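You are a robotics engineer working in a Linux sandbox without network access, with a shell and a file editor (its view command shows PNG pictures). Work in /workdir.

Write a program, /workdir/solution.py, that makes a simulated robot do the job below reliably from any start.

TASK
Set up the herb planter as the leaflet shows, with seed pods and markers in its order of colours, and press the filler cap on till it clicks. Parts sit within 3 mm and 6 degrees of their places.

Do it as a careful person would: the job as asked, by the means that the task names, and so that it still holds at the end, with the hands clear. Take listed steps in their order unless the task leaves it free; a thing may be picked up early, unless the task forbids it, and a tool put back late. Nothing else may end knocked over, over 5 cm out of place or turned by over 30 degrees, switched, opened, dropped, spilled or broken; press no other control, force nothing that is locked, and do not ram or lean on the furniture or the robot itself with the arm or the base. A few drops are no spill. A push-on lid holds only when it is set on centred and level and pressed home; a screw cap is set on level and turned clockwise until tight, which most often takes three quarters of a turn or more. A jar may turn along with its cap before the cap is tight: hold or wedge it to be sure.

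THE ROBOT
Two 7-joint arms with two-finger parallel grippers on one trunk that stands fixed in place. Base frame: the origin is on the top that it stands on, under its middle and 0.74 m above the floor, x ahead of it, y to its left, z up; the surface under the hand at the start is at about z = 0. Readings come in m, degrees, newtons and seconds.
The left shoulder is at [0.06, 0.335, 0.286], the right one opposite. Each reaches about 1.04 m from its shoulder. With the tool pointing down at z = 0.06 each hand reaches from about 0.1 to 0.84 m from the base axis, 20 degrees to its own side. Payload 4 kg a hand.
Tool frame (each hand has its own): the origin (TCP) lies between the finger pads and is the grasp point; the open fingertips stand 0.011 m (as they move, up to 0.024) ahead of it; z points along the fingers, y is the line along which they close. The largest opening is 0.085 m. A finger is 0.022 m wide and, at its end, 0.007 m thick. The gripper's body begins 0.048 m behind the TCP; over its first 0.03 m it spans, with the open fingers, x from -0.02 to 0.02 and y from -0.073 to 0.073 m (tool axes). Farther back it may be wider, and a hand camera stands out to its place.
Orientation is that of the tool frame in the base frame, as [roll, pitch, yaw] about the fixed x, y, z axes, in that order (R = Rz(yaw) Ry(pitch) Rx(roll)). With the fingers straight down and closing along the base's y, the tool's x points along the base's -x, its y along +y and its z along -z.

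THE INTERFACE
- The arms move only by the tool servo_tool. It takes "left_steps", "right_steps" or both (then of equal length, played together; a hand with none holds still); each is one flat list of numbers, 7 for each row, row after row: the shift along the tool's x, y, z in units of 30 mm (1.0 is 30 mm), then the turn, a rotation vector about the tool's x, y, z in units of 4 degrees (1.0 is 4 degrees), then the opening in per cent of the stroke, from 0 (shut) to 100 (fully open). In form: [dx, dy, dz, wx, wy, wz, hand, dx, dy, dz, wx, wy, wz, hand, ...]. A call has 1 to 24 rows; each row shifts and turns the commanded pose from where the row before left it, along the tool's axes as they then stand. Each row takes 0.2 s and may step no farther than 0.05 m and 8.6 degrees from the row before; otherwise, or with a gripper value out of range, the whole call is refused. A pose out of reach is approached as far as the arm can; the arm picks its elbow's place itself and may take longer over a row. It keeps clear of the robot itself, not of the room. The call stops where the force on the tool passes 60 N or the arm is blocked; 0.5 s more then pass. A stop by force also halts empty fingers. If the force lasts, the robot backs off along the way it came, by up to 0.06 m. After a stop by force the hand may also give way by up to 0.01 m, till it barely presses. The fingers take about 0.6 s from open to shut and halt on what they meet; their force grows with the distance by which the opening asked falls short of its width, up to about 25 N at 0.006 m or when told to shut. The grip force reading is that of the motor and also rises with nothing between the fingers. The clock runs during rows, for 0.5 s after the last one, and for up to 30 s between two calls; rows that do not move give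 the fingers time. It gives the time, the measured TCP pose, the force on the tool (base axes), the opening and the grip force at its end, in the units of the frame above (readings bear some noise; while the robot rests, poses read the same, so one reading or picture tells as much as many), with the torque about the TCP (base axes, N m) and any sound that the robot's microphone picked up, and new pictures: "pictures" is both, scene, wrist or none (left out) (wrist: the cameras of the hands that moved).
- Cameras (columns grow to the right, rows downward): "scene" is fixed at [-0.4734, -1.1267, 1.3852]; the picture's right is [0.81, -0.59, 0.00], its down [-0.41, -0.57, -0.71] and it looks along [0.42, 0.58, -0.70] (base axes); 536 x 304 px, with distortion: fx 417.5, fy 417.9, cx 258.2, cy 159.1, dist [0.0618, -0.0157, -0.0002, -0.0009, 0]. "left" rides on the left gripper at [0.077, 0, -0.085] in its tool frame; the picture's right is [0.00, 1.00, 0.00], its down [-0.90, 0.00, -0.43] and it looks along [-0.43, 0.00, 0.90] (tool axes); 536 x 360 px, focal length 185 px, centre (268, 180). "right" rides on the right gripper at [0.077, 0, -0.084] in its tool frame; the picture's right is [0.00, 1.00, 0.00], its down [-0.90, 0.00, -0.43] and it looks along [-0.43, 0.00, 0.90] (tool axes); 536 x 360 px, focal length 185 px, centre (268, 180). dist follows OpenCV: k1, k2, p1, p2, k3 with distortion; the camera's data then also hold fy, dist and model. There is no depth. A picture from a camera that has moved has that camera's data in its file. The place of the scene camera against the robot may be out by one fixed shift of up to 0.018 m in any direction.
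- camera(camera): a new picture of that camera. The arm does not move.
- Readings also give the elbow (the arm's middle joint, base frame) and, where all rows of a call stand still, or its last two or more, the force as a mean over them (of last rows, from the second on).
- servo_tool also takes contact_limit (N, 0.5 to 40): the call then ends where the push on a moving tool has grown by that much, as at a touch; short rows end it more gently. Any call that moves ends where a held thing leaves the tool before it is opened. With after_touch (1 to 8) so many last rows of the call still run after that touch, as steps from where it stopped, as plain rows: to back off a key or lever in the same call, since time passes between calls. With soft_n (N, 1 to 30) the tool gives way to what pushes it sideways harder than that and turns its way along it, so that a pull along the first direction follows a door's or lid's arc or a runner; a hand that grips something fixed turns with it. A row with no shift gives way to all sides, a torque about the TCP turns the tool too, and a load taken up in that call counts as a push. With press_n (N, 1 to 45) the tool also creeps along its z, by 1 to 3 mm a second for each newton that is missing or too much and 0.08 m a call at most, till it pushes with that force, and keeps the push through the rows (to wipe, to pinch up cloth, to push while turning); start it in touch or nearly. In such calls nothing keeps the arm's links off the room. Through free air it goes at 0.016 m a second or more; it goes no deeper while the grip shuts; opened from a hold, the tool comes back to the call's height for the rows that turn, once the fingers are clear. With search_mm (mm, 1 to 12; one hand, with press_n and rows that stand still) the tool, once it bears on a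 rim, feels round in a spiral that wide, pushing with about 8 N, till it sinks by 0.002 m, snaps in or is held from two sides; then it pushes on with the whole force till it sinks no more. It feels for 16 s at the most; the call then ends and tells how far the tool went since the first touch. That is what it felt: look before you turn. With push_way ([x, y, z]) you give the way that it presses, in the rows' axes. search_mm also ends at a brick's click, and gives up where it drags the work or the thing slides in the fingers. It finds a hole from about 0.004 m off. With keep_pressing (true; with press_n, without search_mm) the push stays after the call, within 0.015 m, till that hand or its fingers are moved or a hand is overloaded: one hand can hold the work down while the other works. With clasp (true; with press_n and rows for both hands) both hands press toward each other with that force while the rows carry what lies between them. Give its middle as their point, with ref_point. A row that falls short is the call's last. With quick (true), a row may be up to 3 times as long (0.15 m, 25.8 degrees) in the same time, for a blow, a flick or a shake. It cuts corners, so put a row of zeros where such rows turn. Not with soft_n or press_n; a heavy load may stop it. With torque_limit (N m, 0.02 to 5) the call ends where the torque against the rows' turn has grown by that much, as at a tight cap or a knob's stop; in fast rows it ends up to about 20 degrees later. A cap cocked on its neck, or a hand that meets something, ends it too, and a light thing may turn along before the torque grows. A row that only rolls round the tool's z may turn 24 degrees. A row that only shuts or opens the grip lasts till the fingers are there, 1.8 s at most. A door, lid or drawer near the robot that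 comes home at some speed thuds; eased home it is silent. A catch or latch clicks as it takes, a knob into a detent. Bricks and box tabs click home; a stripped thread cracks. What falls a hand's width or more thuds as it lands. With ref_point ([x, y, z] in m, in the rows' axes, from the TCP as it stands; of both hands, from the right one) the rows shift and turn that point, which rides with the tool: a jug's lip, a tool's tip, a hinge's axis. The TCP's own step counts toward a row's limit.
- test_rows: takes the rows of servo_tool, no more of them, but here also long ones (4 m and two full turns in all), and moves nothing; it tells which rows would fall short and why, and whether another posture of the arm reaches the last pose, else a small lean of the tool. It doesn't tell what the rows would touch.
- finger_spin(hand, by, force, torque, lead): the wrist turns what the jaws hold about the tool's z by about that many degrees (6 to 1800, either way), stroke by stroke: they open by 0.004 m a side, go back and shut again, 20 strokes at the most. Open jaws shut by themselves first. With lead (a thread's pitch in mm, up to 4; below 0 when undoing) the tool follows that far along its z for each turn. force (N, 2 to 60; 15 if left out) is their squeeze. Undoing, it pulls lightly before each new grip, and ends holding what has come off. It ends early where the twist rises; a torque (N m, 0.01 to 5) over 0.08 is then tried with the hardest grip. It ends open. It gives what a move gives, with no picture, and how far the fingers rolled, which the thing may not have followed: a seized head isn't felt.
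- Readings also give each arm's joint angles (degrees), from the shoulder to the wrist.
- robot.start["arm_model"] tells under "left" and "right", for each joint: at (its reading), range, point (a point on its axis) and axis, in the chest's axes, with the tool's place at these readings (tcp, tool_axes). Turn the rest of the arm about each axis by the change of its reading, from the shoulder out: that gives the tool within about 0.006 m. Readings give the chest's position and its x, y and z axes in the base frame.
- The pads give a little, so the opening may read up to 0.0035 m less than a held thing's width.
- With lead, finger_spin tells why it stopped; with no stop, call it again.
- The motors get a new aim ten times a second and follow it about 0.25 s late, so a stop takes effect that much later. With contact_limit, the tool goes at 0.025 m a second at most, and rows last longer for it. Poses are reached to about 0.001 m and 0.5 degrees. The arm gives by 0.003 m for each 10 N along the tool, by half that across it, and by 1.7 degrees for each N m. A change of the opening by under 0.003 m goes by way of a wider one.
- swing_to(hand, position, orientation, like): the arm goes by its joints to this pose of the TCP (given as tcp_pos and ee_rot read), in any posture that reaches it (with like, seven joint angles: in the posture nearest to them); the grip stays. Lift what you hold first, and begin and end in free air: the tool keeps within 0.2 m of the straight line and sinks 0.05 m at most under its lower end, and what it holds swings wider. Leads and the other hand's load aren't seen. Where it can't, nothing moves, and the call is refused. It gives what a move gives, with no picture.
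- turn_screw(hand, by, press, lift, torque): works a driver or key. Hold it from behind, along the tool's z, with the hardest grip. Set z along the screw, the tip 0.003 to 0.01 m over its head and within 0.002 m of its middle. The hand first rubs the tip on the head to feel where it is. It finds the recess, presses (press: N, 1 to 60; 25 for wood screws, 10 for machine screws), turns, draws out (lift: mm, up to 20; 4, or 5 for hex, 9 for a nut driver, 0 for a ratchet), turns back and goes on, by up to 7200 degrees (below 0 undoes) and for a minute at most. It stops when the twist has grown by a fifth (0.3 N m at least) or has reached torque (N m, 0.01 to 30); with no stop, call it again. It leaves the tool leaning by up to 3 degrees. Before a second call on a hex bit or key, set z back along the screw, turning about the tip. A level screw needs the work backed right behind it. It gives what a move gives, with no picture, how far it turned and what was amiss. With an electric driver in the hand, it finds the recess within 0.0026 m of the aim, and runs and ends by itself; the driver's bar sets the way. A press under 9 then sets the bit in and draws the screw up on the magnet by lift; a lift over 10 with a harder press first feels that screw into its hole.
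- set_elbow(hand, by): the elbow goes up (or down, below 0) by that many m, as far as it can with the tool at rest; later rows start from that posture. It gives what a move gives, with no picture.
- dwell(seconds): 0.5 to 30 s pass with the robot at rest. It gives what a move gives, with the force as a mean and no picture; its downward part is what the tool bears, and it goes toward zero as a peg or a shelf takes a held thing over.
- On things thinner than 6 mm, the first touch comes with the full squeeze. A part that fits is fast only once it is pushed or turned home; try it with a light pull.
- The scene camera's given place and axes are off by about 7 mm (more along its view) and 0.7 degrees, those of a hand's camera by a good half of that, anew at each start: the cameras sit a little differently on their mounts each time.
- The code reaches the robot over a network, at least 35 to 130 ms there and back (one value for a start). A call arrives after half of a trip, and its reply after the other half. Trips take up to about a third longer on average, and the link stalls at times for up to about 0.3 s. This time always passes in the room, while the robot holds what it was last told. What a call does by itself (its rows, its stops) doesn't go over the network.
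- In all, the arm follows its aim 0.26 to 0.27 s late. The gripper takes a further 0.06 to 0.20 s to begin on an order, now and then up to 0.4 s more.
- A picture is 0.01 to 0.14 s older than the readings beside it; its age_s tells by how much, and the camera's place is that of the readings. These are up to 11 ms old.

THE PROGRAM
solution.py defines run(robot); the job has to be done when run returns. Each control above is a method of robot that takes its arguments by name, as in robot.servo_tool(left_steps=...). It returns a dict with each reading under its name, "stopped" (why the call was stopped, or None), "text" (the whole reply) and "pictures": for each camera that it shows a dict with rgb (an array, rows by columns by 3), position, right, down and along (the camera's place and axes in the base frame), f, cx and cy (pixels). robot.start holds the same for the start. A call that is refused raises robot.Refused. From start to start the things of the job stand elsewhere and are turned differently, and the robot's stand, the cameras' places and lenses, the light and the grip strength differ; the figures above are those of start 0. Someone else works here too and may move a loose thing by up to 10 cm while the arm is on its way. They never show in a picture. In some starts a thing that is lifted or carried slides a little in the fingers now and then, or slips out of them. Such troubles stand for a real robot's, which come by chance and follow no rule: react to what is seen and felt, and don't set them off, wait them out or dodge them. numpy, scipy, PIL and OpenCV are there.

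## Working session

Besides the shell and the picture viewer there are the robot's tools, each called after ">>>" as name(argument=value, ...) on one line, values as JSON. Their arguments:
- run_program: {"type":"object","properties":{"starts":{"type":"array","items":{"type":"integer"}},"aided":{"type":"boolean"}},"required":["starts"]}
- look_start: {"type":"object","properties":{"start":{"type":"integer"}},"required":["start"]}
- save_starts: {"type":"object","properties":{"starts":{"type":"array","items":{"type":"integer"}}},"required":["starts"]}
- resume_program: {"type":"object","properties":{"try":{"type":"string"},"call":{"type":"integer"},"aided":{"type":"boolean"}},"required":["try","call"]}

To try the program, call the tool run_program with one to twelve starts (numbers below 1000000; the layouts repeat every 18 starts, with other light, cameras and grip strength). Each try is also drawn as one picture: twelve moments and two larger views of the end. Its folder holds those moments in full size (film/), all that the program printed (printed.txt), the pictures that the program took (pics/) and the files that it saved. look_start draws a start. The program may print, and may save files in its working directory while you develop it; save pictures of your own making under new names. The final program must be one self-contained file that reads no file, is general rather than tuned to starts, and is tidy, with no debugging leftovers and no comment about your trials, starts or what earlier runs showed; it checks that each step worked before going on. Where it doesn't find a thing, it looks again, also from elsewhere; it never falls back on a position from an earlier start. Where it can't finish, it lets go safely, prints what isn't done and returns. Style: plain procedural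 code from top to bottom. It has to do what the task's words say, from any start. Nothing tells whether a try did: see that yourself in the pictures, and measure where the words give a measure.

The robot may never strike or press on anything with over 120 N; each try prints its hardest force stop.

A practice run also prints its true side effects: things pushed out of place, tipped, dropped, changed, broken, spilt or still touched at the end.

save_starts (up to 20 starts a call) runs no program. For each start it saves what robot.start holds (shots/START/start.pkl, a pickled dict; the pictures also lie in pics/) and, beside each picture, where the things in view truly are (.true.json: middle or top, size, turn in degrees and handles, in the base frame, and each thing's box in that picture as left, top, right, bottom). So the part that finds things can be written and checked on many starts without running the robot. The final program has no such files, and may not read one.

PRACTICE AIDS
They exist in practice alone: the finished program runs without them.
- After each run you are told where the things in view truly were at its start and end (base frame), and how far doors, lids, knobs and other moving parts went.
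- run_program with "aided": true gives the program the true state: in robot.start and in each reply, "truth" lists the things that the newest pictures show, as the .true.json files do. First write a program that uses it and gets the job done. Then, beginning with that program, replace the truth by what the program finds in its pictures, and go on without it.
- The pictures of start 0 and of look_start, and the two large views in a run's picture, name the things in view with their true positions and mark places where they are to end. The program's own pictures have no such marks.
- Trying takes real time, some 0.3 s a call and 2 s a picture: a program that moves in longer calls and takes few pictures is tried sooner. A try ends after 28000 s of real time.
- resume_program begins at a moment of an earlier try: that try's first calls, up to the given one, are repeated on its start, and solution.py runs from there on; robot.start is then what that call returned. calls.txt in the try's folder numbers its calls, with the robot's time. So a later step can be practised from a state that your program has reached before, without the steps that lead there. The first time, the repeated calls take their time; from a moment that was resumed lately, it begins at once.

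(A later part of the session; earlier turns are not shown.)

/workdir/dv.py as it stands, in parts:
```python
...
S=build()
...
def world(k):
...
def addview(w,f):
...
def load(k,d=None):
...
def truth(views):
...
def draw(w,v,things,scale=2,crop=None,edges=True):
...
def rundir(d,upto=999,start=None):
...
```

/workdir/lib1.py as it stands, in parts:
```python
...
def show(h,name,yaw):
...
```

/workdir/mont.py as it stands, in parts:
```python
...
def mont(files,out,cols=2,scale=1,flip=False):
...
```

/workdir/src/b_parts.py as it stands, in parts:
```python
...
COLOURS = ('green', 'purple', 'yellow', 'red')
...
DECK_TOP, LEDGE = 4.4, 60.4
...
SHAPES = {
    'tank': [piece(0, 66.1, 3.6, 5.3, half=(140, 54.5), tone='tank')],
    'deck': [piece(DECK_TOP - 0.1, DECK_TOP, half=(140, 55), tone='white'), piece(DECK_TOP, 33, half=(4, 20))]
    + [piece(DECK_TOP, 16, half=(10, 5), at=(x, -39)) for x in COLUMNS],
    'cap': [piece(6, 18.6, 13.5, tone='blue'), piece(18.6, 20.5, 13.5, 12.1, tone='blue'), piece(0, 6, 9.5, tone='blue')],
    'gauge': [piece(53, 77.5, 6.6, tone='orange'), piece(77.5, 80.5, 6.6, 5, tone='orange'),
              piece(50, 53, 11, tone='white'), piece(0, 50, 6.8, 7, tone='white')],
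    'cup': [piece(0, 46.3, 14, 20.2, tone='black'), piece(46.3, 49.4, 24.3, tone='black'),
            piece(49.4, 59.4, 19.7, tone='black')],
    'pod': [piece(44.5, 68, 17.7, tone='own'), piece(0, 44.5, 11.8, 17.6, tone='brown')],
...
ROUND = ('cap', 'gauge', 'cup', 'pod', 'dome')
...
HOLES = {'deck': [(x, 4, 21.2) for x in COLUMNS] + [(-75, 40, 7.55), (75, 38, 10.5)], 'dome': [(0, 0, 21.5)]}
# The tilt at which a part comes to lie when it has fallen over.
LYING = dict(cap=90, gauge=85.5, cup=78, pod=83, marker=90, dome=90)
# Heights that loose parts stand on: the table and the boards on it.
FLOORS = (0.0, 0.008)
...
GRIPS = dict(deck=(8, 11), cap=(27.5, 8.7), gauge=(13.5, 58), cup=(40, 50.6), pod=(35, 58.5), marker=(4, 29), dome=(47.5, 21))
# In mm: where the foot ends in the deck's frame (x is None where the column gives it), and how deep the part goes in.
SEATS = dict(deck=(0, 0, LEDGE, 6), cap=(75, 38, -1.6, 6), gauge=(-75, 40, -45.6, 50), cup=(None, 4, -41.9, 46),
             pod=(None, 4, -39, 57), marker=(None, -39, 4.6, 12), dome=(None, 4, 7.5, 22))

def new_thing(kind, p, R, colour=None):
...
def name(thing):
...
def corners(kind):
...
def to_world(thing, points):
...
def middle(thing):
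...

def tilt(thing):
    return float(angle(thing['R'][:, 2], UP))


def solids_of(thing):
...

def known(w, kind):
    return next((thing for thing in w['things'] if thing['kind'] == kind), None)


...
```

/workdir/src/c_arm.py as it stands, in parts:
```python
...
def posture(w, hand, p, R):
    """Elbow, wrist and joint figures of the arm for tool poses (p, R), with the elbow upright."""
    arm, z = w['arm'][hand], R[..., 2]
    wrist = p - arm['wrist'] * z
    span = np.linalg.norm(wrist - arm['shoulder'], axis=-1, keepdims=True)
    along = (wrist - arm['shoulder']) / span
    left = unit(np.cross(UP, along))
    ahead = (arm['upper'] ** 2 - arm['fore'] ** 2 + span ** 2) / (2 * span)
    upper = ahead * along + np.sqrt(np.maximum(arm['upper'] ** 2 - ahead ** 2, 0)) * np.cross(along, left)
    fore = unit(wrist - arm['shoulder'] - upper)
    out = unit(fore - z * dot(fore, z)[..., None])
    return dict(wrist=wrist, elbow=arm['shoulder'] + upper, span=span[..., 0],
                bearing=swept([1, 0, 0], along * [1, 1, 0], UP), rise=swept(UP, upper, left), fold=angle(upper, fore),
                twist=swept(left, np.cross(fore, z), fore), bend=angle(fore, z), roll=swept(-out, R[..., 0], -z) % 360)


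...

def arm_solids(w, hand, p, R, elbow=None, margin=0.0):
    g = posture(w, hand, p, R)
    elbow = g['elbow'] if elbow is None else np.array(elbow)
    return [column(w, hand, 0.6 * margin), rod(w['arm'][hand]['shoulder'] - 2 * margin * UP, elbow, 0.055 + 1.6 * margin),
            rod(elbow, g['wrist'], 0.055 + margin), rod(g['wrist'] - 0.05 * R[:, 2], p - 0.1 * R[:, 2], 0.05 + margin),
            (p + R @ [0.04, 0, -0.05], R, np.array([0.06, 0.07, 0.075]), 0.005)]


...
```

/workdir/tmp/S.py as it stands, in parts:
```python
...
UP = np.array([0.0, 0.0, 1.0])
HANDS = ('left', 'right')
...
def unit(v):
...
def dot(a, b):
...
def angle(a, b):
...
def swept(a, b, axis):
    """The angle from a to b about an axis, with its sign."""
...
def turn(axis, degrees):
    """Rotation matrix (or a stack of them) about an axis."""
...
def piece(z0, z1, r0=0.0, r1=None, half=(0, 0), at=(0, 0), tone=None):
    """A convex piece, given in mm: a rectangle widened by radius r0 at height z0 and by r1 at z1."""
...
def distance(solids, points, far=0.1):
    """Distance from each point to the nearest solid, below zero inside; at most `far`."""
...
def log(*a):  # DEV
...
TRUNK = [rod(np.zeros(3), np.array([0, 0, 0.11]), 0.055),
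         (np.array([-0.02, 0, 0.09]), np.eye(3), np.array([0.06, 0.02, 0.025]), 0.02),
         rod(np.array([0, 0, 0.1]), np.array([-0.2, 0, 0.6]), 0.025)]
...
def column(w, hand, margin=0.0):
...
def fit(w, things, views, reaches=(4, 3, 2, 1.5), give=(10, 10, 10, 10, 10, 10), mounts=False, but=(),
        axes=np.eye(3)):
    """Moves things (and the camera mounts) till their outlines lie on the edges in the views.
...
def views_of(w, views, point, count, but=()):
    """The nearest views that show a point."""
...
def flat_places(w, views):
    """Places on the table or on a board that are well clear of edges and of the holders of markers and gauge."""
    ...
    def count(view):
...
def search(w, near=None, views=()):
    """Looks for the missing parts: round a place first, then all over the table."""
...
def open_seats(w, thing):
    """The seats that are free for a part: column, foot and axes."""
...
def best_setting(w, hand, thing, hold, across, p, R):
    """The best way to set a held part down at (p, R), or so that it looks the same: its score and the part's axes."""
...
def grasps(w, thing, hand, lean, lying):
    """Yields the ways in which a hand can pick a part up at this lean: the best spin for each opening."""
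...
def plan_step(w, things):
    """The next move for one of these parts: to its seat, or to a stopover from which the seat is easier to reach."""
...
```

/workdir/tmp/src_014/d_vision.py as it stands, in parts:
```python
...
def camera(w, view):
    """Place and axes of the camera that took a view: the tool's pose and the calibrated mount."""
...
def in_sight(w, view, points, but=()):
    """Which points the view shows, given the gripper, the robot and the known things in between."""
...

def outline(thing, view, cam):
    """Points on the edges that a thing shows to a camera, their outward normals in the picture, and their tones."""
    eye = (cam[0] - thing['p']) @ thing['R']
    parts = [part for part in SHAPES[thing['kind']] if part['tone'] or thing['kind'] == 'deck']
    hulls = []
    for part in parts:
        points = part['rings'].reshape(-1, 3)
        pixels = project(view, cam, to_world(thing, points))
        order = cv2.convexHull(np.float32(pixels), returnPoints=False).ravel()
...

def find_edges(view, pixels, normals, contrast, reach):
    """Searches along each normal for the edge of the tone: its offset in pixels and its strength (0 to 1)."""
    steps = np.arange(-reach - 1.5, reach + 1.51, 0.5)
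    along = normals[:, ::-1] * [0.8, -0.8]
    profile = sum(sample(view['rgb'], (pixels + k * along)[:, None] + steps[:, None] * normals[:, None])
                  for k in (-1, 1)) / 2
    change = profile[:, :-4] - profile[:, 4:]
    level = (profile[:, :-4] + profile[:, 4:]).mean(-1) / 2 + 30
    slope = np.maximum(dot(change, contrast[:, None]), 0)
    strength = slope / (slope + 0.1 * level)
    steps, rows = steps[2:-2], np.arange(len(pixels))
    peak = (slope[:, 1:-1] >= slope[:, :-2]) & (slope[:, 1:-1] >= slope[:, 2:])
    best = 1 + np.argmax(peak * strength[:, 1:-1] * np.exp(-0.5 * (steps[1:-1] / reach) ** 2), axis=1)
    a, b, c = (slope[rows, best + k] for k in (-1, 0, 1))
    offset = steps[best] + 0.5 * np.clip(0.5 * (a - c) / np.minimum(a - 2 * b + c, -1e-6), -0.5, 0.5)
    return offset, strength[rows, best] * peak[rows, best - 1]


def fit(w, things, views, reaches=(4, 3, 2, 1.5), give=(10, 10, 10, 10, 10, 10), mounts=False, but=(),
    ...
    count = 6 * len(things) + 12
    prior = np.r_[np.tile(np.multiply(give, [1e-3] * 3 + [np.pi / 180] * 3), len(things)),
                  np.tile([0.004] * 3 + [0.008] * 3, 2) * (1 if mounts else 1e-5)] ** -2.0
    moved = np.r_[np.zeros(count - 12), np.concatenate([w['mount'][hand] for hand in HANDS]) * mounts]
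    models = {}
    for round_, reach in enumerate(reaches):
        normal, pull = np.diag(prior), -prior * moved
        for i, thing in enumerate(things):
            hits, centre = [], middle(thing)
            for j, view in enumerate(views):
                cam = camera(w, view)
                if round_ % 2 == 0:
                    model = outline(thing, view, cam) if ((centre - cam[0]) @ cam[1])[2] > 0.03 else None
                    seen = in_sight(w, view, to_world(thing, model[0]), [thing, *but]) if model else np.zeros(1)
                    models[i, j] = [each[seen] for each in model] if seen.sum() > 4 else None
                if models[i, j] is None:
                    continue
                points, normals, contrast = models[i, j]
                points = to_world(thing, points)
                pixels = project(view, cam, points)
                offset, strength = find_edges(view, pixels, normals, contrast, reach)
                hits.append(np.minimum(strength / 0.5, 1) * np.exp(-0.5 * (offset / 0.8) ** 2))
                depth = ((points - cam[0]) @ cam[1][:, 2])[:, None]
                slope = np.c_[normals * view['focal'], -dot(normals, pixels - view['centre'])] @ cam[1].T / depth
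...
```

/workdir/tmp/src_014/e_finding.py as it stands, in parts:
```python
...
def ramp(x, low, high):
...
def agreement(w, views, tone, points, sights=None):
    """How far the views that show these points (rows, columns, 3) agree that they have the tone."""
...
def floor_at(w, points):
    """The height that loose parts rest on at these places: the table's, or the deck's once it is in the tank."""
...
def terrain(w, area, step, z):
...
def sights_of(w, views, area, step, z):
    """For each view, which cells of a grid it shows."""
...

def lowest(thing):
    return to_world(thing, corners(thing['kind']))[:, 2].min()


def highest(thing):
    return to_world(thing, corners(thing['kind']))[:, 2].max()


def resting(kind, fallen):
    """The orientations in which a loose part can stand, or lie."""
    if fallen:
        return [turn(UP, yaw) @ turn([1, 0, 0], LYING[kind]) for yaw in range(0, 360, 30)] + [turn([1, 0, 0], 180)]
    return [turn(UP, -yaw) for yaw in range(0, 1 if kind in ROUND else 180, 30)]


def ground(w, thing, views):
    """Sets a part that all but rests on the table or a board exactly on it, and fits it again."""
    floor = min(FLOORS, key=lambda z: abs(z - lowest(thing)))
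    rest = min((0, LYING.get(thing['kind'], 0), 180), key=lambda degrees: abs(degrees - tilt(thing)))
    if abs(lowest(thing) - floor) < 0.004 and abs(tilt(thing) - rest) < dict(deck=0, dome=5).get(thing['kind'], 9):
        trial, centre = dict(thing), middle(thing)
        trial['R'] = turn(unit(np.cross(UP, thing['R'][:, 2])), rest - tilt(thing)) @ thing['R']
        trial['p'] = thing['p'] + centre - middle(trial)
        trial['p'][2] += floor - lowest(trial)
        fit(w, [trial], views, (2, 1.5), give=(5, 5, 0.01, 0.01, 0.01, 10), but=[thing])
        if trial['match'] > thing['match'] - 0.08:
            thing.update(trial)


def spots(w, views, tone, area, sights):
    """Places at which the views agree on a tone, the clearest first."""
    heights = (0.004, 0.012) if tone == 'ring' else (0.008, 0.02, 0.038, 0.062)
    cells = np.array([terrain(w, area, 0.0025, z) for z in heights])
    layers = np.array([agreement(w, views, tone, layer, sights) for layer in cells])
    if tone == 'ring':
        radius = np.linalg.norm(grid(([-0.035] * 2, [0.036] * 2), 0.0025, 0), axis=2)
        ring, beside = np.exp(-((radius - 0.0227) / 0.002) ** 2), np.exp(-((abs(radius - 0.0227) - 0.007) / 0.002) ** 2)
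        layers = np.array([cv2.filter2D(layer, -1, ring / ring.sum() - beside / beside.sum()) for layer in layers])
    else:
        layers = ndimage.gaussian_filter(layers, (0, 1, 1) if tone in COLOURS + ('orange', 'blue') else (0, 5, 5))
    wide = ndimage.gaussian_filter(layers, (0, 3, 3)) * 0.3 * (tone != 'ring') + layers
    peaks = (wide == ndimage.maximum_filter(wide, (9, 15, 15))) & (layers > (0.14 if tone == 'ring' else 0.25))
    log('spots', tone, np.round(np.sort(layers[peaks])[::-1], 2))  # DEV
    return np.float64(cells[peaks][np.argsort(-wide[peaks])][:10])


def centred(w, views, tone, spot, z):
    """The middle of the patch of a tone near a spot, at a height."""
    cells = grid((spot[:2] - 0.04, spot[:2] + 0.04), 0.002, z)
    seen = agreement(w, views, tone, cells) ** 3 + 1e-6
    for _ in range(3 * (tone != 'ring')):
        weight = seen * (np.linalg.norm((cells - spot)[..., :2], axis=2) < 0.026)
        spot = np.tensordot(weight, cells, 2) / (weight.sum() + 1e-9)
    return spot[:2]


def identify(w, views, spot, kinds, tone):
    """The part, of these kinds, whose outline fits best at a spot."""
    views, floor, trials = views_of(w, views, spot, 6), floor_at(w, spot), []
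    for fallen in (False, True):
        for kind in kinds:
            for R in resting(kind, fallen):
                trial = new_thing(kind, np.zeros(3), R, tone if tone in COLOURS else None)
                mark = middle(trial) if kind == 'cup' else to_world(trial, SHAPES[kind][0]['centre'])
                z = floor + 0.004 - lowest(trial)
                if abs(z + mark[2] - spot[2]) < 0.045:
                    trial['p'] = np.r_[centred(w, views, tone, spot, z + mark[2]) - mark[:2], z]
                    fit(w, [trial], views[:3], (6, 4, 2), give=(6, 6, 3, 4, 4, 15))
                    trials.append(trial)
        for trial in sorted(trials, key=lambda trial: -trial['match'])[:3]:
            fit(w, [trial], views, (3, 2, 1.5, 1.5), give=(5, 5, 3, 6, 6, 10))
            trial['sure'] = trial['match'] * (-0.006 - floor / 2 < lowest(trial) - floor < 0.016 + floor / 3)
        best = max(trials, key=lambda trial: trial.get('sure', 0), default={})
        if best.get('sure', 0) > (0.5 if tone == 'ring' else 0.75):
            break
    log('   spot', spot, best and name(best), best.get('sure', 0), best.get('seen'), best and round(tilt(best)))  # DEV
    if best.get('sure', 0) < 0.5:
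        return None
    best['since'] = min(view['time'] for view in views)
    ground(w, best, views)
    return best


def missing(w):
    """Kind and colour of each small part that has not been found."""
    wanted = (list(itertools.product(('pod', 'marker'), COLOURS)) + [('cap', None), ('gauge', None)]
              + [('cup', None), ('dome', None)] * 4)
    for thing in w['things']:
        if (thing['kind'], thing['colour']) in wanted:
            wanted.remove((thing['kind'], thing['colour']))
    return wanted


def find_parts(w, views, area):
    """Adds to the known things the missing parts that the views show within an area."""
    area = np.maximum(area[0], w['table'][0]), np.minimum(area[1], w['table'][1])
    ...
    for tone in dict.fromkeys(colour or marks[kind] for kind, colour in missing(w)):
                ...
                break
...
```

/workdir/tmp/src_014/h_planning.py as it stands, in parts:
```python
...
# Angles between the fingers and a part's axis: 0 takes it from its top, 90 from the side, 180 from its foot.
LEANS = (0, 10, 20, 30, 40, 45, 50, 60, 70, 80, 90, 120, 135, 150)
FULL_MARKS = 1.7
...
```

```bash
cd /workdir && python - <<'E'
s=open('src/b_parts.py').read()
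s=s.replace("""piece(46.3, 49.4, 24.3, tone='black'),
            piece(49.4, 59.4, 19.7, tone='black')]""","""piece(46.3, 49.4, 24, tone='black'),
            piece(49.4, 59.4, 19.3, tone='black')]""")
s=s.replace("""[piece(6, 18.6, 13.5, tone='blue'), piece(18.6, 20.5, 13.5, 12.1, tone='blue'), piece(0, 6, 9.5, tone='blue')]""","""[piece(5.4, 18.6, 13.5, tone='blue'), piece(18.6, 20.5, 13.5, 12.1, tone='blue'),
            piece(0, 5.4, 8.9, tone='blue')]""")
s=s.replace("marker=(None, -39, 4.6, 12)","marker=(None, -39.5, 4.6, 12)")
open('src/b_parts.py','w').write(s)
E
cat > t21.py <<'E'
from dv import *
w=rundir('014_start12',100);w['flat']=S.flat_places(w,w['views'][:30])
pods=[t for t in w['things'] if t['kind']=='pod' and 'seat' not in t]
for t in w['things']:
    if np.linalg.norm(t['p']-pods[0]['p'])<0.15:print(S.name(t),t['p'],t['R'][:,2],S.tilt(t))
print(w['sheet'],w['table'],w['failed'])
t=pods[0]
for h in S.HANDS:
  for lean in S.LEANS:
    for s in (1,-1):
        g=list(S.grasps(w,t,h,s*lean,True))
        if g:print(h,s*lean,[round(float(x['score']),2) for x in g],[round(float(S.best_setting(w,h,t,g[0]['hold'],g[0]['across'],*goal[1:])[0]),2) for goal in S.open_seats(w,t)])
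t0=time.time();p=S.plan_step(w,pods);print(p and (p['hand'],p['lean'],p['total'],p['goal']),time.time()-t0)
vs=S.views_of(w,w['views'],S.middle(t),4,[t]);mont([draw(w,v,[t],1) for v in vs],'tmp/a.png',2)
E
OMP_NUM_THREADS=1 python t21.py
```

```text
yellow pod [ 0.5247 -0.4338  0.0121] [0.9925 0.0051 0.1219] 83.0000911908229
dome [ 0.4755 -0.5677  0.008 ] [ 0. -0.  1.] 0.00018294478728092441
(array([ 0.5411, -0.1782,  0.0043]), array([[-0.0218,  0.5012, -0.8651],
       [-0.9998, -0.0109,  0.0188],
       [-0.    ,  0.8653,  0.5013]])) (array([-0.036 , -0.8042]), array([0.744 , 0.4598])) [('right', array([ 0.4072, -0.2467,  0.0927]), array([[ 0.9564,  0.2586, -0.1359],
       [ 0.256 , -0.966 , -0.0364],
       [-0.1407,  0.    , -0.9901]]))]
None 30.833258390426636
```

View /workdir/tmp/a.png

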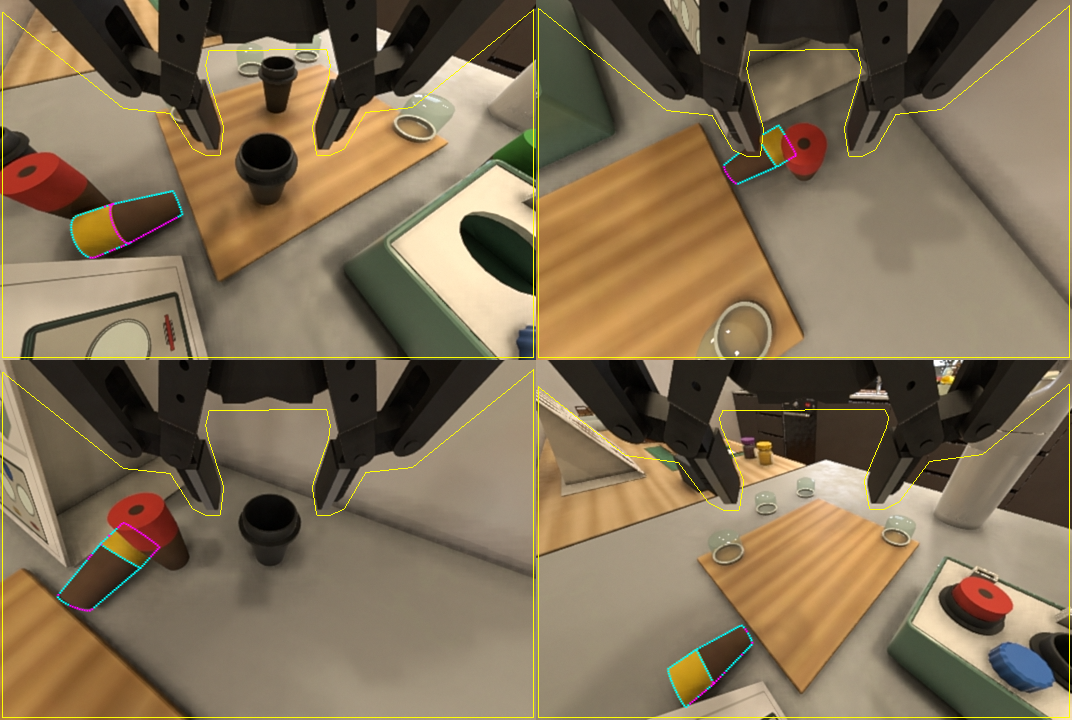

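```bash
cd /workdir && python - <<'E'
s=open('src/c_arm.py').read()
old=s[s.index("    out = unit(fore - z * dot"):s.index("def arm_solids")]
new='''    back = np.where(abs(swept(left, np.cross(fore, z), fore)) > 130, -1, 1)
    out = unit(fore - z * dot(fore, z)[..., None]) * back[..., None]
    return dict(wrist=wrist, elbow=arm['shoulder'] + upper, span=span[..., 0],
                bearing=swept([1, 0, 0], along * [1, 1, 0], UP), rise=swept(UP, upper, left), fold=angle(upper, fore),
                twist=swept(left, np.cross(out, z), fore), bend=back * angle(fore, z),
                roll=swept(-out, R[..., 0], -z) % 360, back=back)


def ease(w, hand, p, R):
    """How far poses lie within the joints' ranges, roughly in degrees; below zero they are out of reach."""
    g = posture(w, hand, p, R)
    return np.min([(g['span'] - 0.256) * 300, (0.718 - g['span']) * 300, abs(g['bend']) - 14, 108 - abs(g['bend']),
                   (g['roll'] - 10) * 0.6, 346 - g['roll'], 80 + 40 * g['back'] - abs(g['twist'])], axis=0)


'''
s=s.replace(old,new);open('src/c_arm.py','w').write(s)
s=open('src/h_planning.py').read()
s=s.replace("90, 120, 135, 150)","90, 100, 110, 120, 135, 150)");open('src/h_planning.py','w').write(s)
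E
OMP_NUM_THREADS=1 python t14.py | grep -v wrist; OMP_NUM_THREADS=1 python t21.py | tail -8
cat > t22.py <<'E'
from dv import *
import re
from scipy.spatial.transform import Rotation
E={}
for d in sorted(glob.glob('runs/014_start*')):
    pic=0
    for l in open(d+'/printed.txt'):
        if l.startswith('   pic'):pic=int(l.split()[1])
        if l.startswith('PICK') and 'FAILED' not in l:lean=int(re.search(r'lean (\S+)',l)[1]);n=0
        if l.startswith('  hold'):
            n+=1
            if n>1:continue
            x=pickle.load(open(f'{d}/v{pic:03d}.pkl','rb'));st=x['state'];w=world(int(d.split('start')[1]));w['mount']=st['mount'];v=addview(w,f'{d}/v{pic:03d}.pkl');w['things']=[]
            t=st['held'][x['hand']];p,R=v['tool'];t=dict(t,p=p+R@t['hold'][0],R=R@t['hold'][1])
            T=[u for u in truth([v]) if u['kind']==t['kind'] and np.linalg.norm(u['c']-S.middle(t))<0.012]
            if not T or S.tilt(t)>20:continue
            out=[S.middle(t)-T[0]['c']];M=[]
            for give,axes in(((.01,.01,3,.01,.01,.01),R),((.01,.01,3,.01,.01,.01),np.eye(3)),((2,.2,2,.01,.01,.01),R),((2,.2,2,.3,3,.3),R)):
                u=dict(t);S.fit(w,[u],[v],(4,3,2,1.5),give=give,axes=axes);out.append(S.middle(u)-T[0]['c']);M.append(u['match'])
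            out=np.array(out)*1000;E.setdefault(t['kind'],[]).append(out)
            if abs(out[0,2])>1.9 or np.linalg.norm(out[0,:2])>1.4:print(d[9:],t['kind'],lean,'toolz',np.round(R[:,2],2),np.round(out,1).tolist(),np.round(M,2))
for k,v in E.items():
    v=np.array(v);h=np.linalg.norm(v[...,:2],axis=2);print(k,len(v),'xy mean',h.mean(0).round(2),'max',h.max(0).round(1),'z mean',v[...,2].mean(0).round(1),'sd',v[...,2].std(0).round(1))
E
OMP_NUM_THREADS=1 python t22.py
```

```text
left 1180 perr [0. 0. 0.] rerr 0.01363653479569486 elbow [0.006  0.0067]
[-177.2917  -45.1277    0.       25.9784 -119.2148  -55.8771 -165.2158] [178.3125  80.584    0.     142.3649 112.2311 108.0214 169.9948]
q7 - roll [-4.9935 -1.2685 -0.1461 -0.0084  0.3194] bend [-1.2885 -0.2296  0.0073  0.1372  0.8604]
right 1191 perr [0. 0. 0.] rerr 0.01290018416931841 elbow [0.0061 0.0066]
[-178.6678  -39.5097    0.       25.6877 -115.9577  -35.717  -169.8594] [177.6102  80.9604   0.     142.5567 117.5378 107.7671 166.8274]
q7 - roll [-0.4304  0.0035  0.1499  1.0731  2.1727] bend [-0.3394 -0.1434 -0.0138  0.1546  0.5665]
       [-0.9998, -0.0109,  0.0188],
       [-0.    ,  0.8653,  0.5013]])) (array([-0.036 , -0.8042]), array([0.744 , 0.4598])) [('right', array([ 0.4072, -0.2467,  0.0927]), array([[ 0.9564,  0.2586, -0.1359],
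       [ 0.256 , -0.966 , -0.0364],
       [-0.1407,  0.    , -0.9901]]))]
right 135 [-0.13] [-inf]
('right', 135, np.float64(0.011662565323302704), (None, array([0.1967, 0.0674, 0.0121]), array([[-0.248 ,  0.1181, -0.9615],
       [-0.9688, -0.0302,  0.2461],
       [ 0.    ,  0.9925,  0.1219]]))) 47.266884326934814
start1 pod 10 toolz [-0.18  0.   -0.98] [[0.2, 0.6, 2.1], [-0.3, 0.6, -0.4], [0.2, 0.6, 0.0], [-0.7, 0.6, -0.7], [-0.6, 0.6, -0.4]] [0.81 0.79 0.83 0.84]
start10 pod -20 toolz [ 0.17  0.29 -0.94] [[-0.2, -1.6, 1.8], [0.2, -1.0, -0.3], [-0.2, -1.6, -1.8], [0.3, -0.8, 0.2], [0.3, -0.7, -0.2]] [0.67 0.62 0.67 0.68]
start10 marker 0 toolz [-0.01 -0.   -1.  ] [[0.4, -0.1, 2.7], [0.4, -0.1, 0.1], [0.4, -0.1, 0.1], [-0.3, -0.1, -0.8], [0.5, -0.1, 1.1]] [0.68 0.68 0.74 0.74]
start10 dome 0 toolz [-0.  0. -1.] [[0.2, -0.1, 3.9], [0.2, -0.1, -1.1], [0.2, -0.1, -1.1], [-0.1, -0.5, 0.2], [-0.1, -0.5, 0.3]] [0.59 0.59 0.54 0.53]
start12 marker 0 toolz [ 0.01 -0.   -1.  ] [[-0.1, -1.5, -2.9], [-0.1, -1.5, -0.6], [-0.1, -1.5, -0.6], [-0.2, -2.5, -2.4], [-0.2, -2.5, -2.4]] [0.66 0.66 0.64 0.62]
start15 marker -10 toolz [-0.01 -0.17 -0.99] [[0.2, 1.6, 3.7], [0.1, 1.0, 0.1], [0.2, 1.6, 0.2], [0.1, 0.0, 2.7], [0.1, 0.1, 2.7]] [0.63 0.55 0.6  0.6 ]
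start16 cup 10 toolz [-0.12 -0.12 -0.99] [[-0.9, -0.3, -2.1], [-0.8, -0.3, -1.7], [-0.9, -0.3, -1.8], [-1.6, -1.0, -2.5], [-1.5, -0.9, -2.4]] [0.72 0.73 0.82 0.83]
start8 cup 10 toolz [-0.12 -0.12 -0.98] [[0.2, -0.7, -1.9], [0.3, -0.6, -0.9], [0.2, -0.7, -1.0], [-0.3, -1.1, -1.6], [-0.4, -1.2, -1.6]] [0.8  0.82 0.84 0.87]
deck 11 xy mean [0.38 0.38 0.38 0.55 0.57] max [0.8 0.8 0.8 1.  1.2] z mean [0.2 0.5 0.5 0.4 0.4] sd [0.4 0.4 0.4 0.4 0.4]
cup 45 xy mean [0.58 0.64 0.58 0.68 0.72] max [1.3 1.4 1.3 1.9 1.8] z mean [-0.  -0.4 -0.3 -0.6 -0.6] sd [0.6 0.6 0.6 0.8 0.8]
pod 43 xy mean [0.57 0.63 0.57 0.74 0.69] max [1.6 2.7 1.6 2.2 2.2] z mean [ 0.2 -0.2 -0.2 -0.3 -0.2] sd [0.5 0.5 0.6 0.6 0.5]
marker 38 xy mean [0.7  0.68 0.7  0.88 0.88] max [1.6 1.5 1.6 2.9 2.7] z mean [-0.2 -0.1 -0.1 -0.4 -0.3] sd [1.1 0.7 0.7 0.8 0.8]
dome 43 xy mean [0.54 0.55 0.54 0.57 0.55] max [1.1 1.1 1.1 1.3 1.2] z mean [-0.4 -0.7 -0.7 -0.4 -0.3] sd [0.8 0.6 0.5 0.6 0.6]
gauge 1 xy mean [0.52 0.52 0.52 0.4  0.43] max [0.5 0.5 0.5 0.4 0.4] z mean [-0.  -0.3 -0.3 -0.2 -0.2] sd [0. 0. 0. 0. 0.]
```

```bash
cd /workdir && python - <<'E'
def sub(f,*pairs):
    s=open('src/'+f).read()
    for a,b in zip(pairs[::2],pairs[1::2]):
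        assert s.count(a)==1,(f,a,s.count(a));s=s.replace(a,b)
    open('src/'+f,'w').write(s)
open('ed.py','w').write('''def sub(f,*pairs):
    s=open('/workdir/src/'+f).read()
    for a,b in zip(pairs[::2],pairs[1::2]):
        assert s.count(a)==1,(f,a,s.count(a));s=s.replace(a,b)
    open('/workdir/src/'+f,'w').write(s)
def swap(f,start,end,new):
    s=open('/workdir/src/'+f).read();a=s.index(start);b=s.index(end,a+1) if end else len(s)
    open('/workdir/src/'+f,'w').write(s[:a]+new+s[b:])
''')
from ed import swap
sub('b_parts.py',
"""# The tilt at which a part comes to lie when it has fallen over.
LYING = dict(cap=90, gauge=85.5, cup=78, pod=83, marker=90, dome=90)""",
"""# The tilts at which a part can lie when it has fallen over.
LYING = dict(cap=(90, 49), gauge=(85.5,), cup=(78,), pod=(83,), marker=(90,), dome=(90,))
# The tone by which a part without a colour of its own is found, and the share of its outline that a good fit has.
MARKS = dict(cap='blue', gauge='orange', cup='black', dome='ring')
GOOD_MATCH = dict(deck=0.55, cap=0.68, gauge=0.5, cup=0.68, pod=0.65, marker=0.5, dome=0.45)""",
"""# In mm: where the foot ends in the deck's frame (x is None where the column gives it), and how deep the part goes in.
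SEATS = dict(deck=(0, 0, LEDGE, 6), cap=(75, 38, -1.6, 6), gauge=(-75, 40, -45.6, 50), cup=(None, 4, -41.9, 46),
             pod=(None, 4, -39, 57), marker=(None, -39.5, 4.6, 12), dome=(None, 4, 7.5, 22))""",
"""# The same for a hold lower down, good enough to move a part out of an awkward place.
WAISTS = dict(cup=(36, 10), pod=(31, 8), gauge=(13.8, 15))
# In mm: where the foot ends in the deck's frame (x is None where the column gives it).
SEATS = dict(deck=(0, 0, LEDGE), cap=(75, 38, -1.6), gauge=(-75, 40, -45.6), cup=(None, 4, -41.9),
             pod=(None, 4, -39), marker=(None, -39.5, 4.6), dome=(None, 4, 7.5))
# In mm: how deep a part goes into its seat, and how far short it may stop without being caught on the rim.
DEPTHS = dict(deck=(6, 3.5), cap=(8, 10), gauge=(50, 12), cup=(46, 11), pod=(57, 12), marker=(14, 7), dome=(22, 6.5))""",
"""def tilt(thing):""","""def lowest(thing):
    return to_world(thing, corners(thing['kind']))[:, 2].min()


def highest(thing):
    return to_world(thing, corners(thing['kind']))[:, 2].max()


def crown(thing):
    return np.r_[middle(thing)[:2], highest(thing)]


def tilt(thing):""",
"""def known(w, kind):""","""def solids_of_all(things):
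    return [solid for thing in things for solid in solids_of(thing)]


def alike(w, kind, colour):
    \"\"\"The known parts that have the same tone as one of this kind and colour.\"\"\"
    return [thing for thing in w['things'] if (thing['colour'] == colour if colour else thing['kind'] == kind)]


def known(w, kind):""")
sub('d_vision.py',
"""def outline(""","""def stands_out(w, cam, points, thing, but):
    \"\"\"Which points on a thing's outline have no other part of the same tone right behind them.\"\"\"
    twins = [twin for twin in alike(w, thing['kind'], thing['colour']) if not any(twin is t for t in but)
             and twin['kind'] != 'dome' and np.linalg.norm(twin['p'] - thing['p']) < 0.15]
    behind = points[:, None] + np.arange(0.005, 0.12, 0.005)[:, None] * unit(points - cam[0])[:, None]
    return distance(solids_of_all(twins), behind, 0.004).min(1) > 0.002


def outline(""",
"""                    model = outline(thing, view, cam) if ((centre - cam[0]) @ cam[1])[2] > 0.03 else None
                    seen = in_sight(w, view, to_world(thing, model[0]), [thing, *but]) if model else np.zeros(1)
                    models[i, j] = [each[seen] for each in model] if seen.sum() > 4 else None
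""","""                    models[i, j] = shown_outline(w, thing, view, [thing, *but])
""",
"""def find_edges(""","""def shown_outline(w, thing, view, but):
    \"\"\"The share of a thing's outline that can be made out in a view; None if that is next to nothing.\"\"\"
    cam = camera(w, view)
    if ((middle(thing) - cam[0]) @ cam[1])[2] < 0.03:
        return None
    model = outline(thing, view, cam)
    points = to_world(thing, model[0])
    seen = in_sight(w, view, points, but) & stands_out(w, cam, points, thing, but)
    return [each[seen] for each in model] if seen.sum() > 4 else None


def find_edges(""",
"""            hits, centre = [], middle(thing)""","""            hits, centre = [], middle(thing)""")
swap('e_finding.py','def lowest(','def centred(','''def resting(kind, fallen):
    """The orientations in which a loose part can stand, or lie."""
    if fallen:
        return [turn(UP, yaw) @ turn([1, 0, 0], degrees) for degrees in LYING[kind] for yaw in range(0, 360, 30)
                ] + [turn([1, 0, 0], 180)]
    return [turn(UP, -yaw) for yaw in range(0, 1 if kind in ROUND else 180, 30)]


def floors_round(w, views, spot):
    """The heights that a part at a spot may rest on: the deck's, or the table's and a board's as far as they show."""
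    if floor_at(w, spot):
        return np.array([floor_at(w, spot)])
    ring = np.r_[spot[:2], FLOORS[1]] + 0.03 * turn(UP, np.arange(0, 360, 15))[None, :, :, 0]
    wood = (agreement(w, views, 'wood', ring) > 0.35).mean()
    return np.array(FLOORS)[[wood < 0.9, wood > 0.1]]


def ground(w, thing, views):
    """Sets a part that all but rests on the table or a board exactly on it, and fits it again."""
    floors = FLOORS if thing['kind'] in ('deck', 'gauge') else floors_round(w, views, middle(thing))
    floor = min(floors, key=lambda z: abs(z - lowest(thing)))
    rest = min((0, *LYING.get(thing['kind'], ()), 180), key=lambda degrees: abs(degrees - tilt(thing)))
    if abs(lowest(thing) - floor) < 0.004 and abs(tilt(thing) - rest) < dict(deck=0, dome=5).get(thing['kind'], 9):
        trial, centre = dict(thing), middle(thing)
        trial['R'] = turn(unit(np.cross(UP, thing['R'][:, 2])), rest - tilt(thing)) @ thing['R']
        trial['p'] = thing['p'] + centre - middle(trial)
        trial['p'][2] += floor - lowest(trial)
        fit(w, [trial], views, (2, 1.5), give=(5, 5, 0.01, 0.01, 0.01, 10), but=[thing])
        if trial['match'] > thing['match'] - 0.08:
            thing.update(trial)


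def ring_layers(w, views, area, sights):
    """Cells, and how well each does as the middle of a dome's white ring: at its foot, on top, or on edge."""
    cells = np.array([terrain(w, area, 0.0025, z) for z in np.arange(0.004, 0.057, 0.004)])
    volume = np.array([agreement(w, views, 'ring', layer, sights) for layer in cells])
    z, x, y = np.meshgrid(np.arange(-6, 7) * 0.004, *[np.arange(-14, 15) * 0.0025] * 2, indexing='ij')
    offsets = np.stack([x, y, z], -1)

    def score(axis, level):
        along = offsets @ axis
        radius = np.linalg.norm(np.cross(offsets, axis), axis=-1) - 0.0227
        ring, beside = (np.exp(-(miss / 0.002) ** 2 - (along / 0.002) ** 2) for miss in (radius, abs(radius) - 0.007))
        kernel = np.float32(ring / ring.sum() - beside / beside.sum())
        return sum(cv2.filter2D(volume[k], -1, kernel[k - level + 6]) for k in range(len(volume))
                   if abs(k - level) <= 6 * (axis[2] == 0))
    flat, on_edge = (0, 2, 8, 10), (5, 7)
    layers = [score(UP, level) for level in flat]
    layers += [np.max([score(axis, level) for axis in turn(UP, range(0, 180, 15))[:, :, 0]], 0) for level in on_edge]
    return cells[list(flat + on_edge)], np.array(layers)


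def spots(w, views, tone, area, sights, taken):
    """Places at which the views agree on a tone, the clearest first; those on the `taken` solids are left out."""
    if tone == 'ring':
        cells, layers = ring_layers(w, views, area, sights)
    else:
        cells = np.array([terrain(w, area, 0.0025, z) for z in (0.008, 0.02, 0.038, 0.062)])
        layers = np.array([agreement(w, views, tone, layer, sights) for layer in cells])
    layers *= distance(taken, cells, 0.02) > 0.01
    if tone != 'ring':
        layers = ndimage.gaussian_filter(layers, (0, 5, 5) if tone == 'black' else (0, 1, 1))
    wide = ndimage.gaussian_filter(layers, (0, 3, 3)) * 0.3 * (tone != 'ring') + layers
    peaks = (wide == ndimage.maximum_filter(wide, (13, 15, 15))) & (layers > (0.14 if tone == 'ring' else 0.25))
    log('spots', tone, np.round(np.sort(layers[peaks])[::-1], 2))  # DEV
    return np.float64(cells[peaks][np.argsort(-wide[peaks])][:12])


''')
swap('e_finding.py','def identify(','def missing(','''def identify(w, views, spot, kinds, tone):
    """The part, of these kinds, whose outline fits best at a spot."""
    views, floor, trials, best = views_of(w, views, spot, 6), floor_at(w, spot), [], dict(sure=0)
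    floors = floors_round(w, views, spot)
    for fallen in (False, True):
        for kind in kinds:
            for R in resting(kind, fallen):
                trial = new_thing(kind, np.zeros(3), R, tone if tone in COLOURS else None)
                mark = middle(trial) if kind == 'cup' else to_world(trial, SHAPES[kind][0]['centre'])
                z = floors.mean() - lowest(trial)
                if abs(z + mark[2] - spot[2]) < (0.018 if tone == 'ring' else 0.045):
                    trial['p'] = np.r_[centred(w, views, tone, spot, z + mark[2]) - mark[:2], z]
                    fit(w, [trial], views[:3], (6, 4, 2), give=(6, 6, 3, 4, 4, 15))
                    trials.append(trial)
        for trial in sorted(trials, key=lambda trial: -trial['match'])[:4]:
            fit(w, [trial], views, (3, 2, 1.5, 1.5), give=(5, 5, 3, 6, 6, 10))
            possible = -0.006 - floor / 2 < lowest(trial) - floor < 0.016 + floor / 3
            trial['sure'] = possible * (trial['match'] - 0.12 * ramp(abs(lowest(trial) - floors).min(), 0.0015, 0.0045))
        best = max(trials + [best], key=lambda trial: trial.get('sure', 0))
        if best['sure'] > dict(ring=0.5, blue=1).get(tone, 0.75):
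            break
    log('   spot', spot, floors, 'kind' in best and (name(best), round(float(best['sure']), 2), best['seen'], round(tilt(best))))  # DEV
    if best['sure'] < (0.42 if tone == 'ring' else 0.48):
        return None
    best['since'] = min(view['time'] for view in views)
    ground(w, best, views)
    return best


''')
swap('e_finding.py','def find_parts(',None,'''def fixtures(w):
    """The walls, the leaflet and the robot's own stands."""
    return w['room'][1:] + TRUNK + [column(w, hand) for hand in HANDS]


def find_parts(w, views, area):
    """Adds to the known things the missing parts that the views show within an area."""
    area = np.maximum(area[0], w['table'][0]), np.minimum(area[1], w['table'][1])
    sights, stands = sights_of(w, views, area, 0.0025, 0.03), TRUNK + [column(w, hand) for hand in HANDS] + w['leaflet']
    for tone in dict.fromkeys(colour or MARKS[kind] for kind, colour in missing(w)):
        colour, found = tone if tone in COLOURS else None, []
        kinds = [kind for kind, own in dict.fromkeys(missing(w)) if (own or MARKS[kind]) == tone]
        for spot in spots(w, views, tone, area, sights, stands + solids_of_all(alike(w, kinds[0], colour))):
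            taken = [thing for thing in found if thing['sure'] > (0.58 if tone == 'ring' else 0.7)]
            if all(sum(thing['kind'] == kind for thing in taken) >= missing(w).count((kind, colour)) for kind in kinds):
                break
            if distance(solids_of_all(w['things'] + taken), spot) > 0:
                found += filter(None, [identify(w, views, spot, kinds, tone)])
        for thing in sorted(found, key=lambda thing: -thing['sure']):
            inside = distance(solids_of_all(w['things']) + stands + w['room'][4:], crown(thing) / 2 + middle(thing) / 2) < 0.001
            if (thing['kind'], colour) in missing(w) and not inside:
                w['things'].append(thing)
''')
E
cat t6.py
```

```text
from dv import *
quiet=len(sys.argv)>2
if quiet:S.log=lambda *a:None
for k in map(int,sys.argv[1:]):
    w=loadcal(k);tank=w['things'][0];V=w['views'];t0=time.time()
    L=S.find_leaflet(w,V,tank);B=S.find_bounds(w,V,tank);S.furnish(w,L,B);t1=time.time()
    S.find_parts(w,V,w['table']);T=truth(V);bad=[];err=[]
    for t in T:
        if t['kind']=='deck':continue
        c=[(np.linalg.norm(S.middle(x)-t['c']),i) for i,x in enumerate(w['things']) if S.name(x)==S.name(t)]
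        d,i=min(c,default=(1,0));x=w['things'][i];err.append(d)
        if d>0.0025 or abs(S.tilt(x)-t['tilt'])>5:bad.append((S.name(t),t['c'].tolist(),t['tilt'],np.round((S.middle(x)-t['c'])*1000,1).tolist(),round(S.tilt(x))))
    print(k,'t %.0f %.0f'%(t1-t0,time.time()-t1),np.round(np.array(B)-tank['p'][[0,1,1]],3),'med %.1f'%(np.median(err)*1000),'missing',S.missing(w),'low',[(S.name(x),round(float(x['sure']),2)) for x in w['things'][2:] if x['sure']<0.7],bad)
    pickle.dump({k_:w[k_] for k_ in('mount','things','room','leaflet','table')},open(f'tmp/world{k}.pkl','wb'))
```

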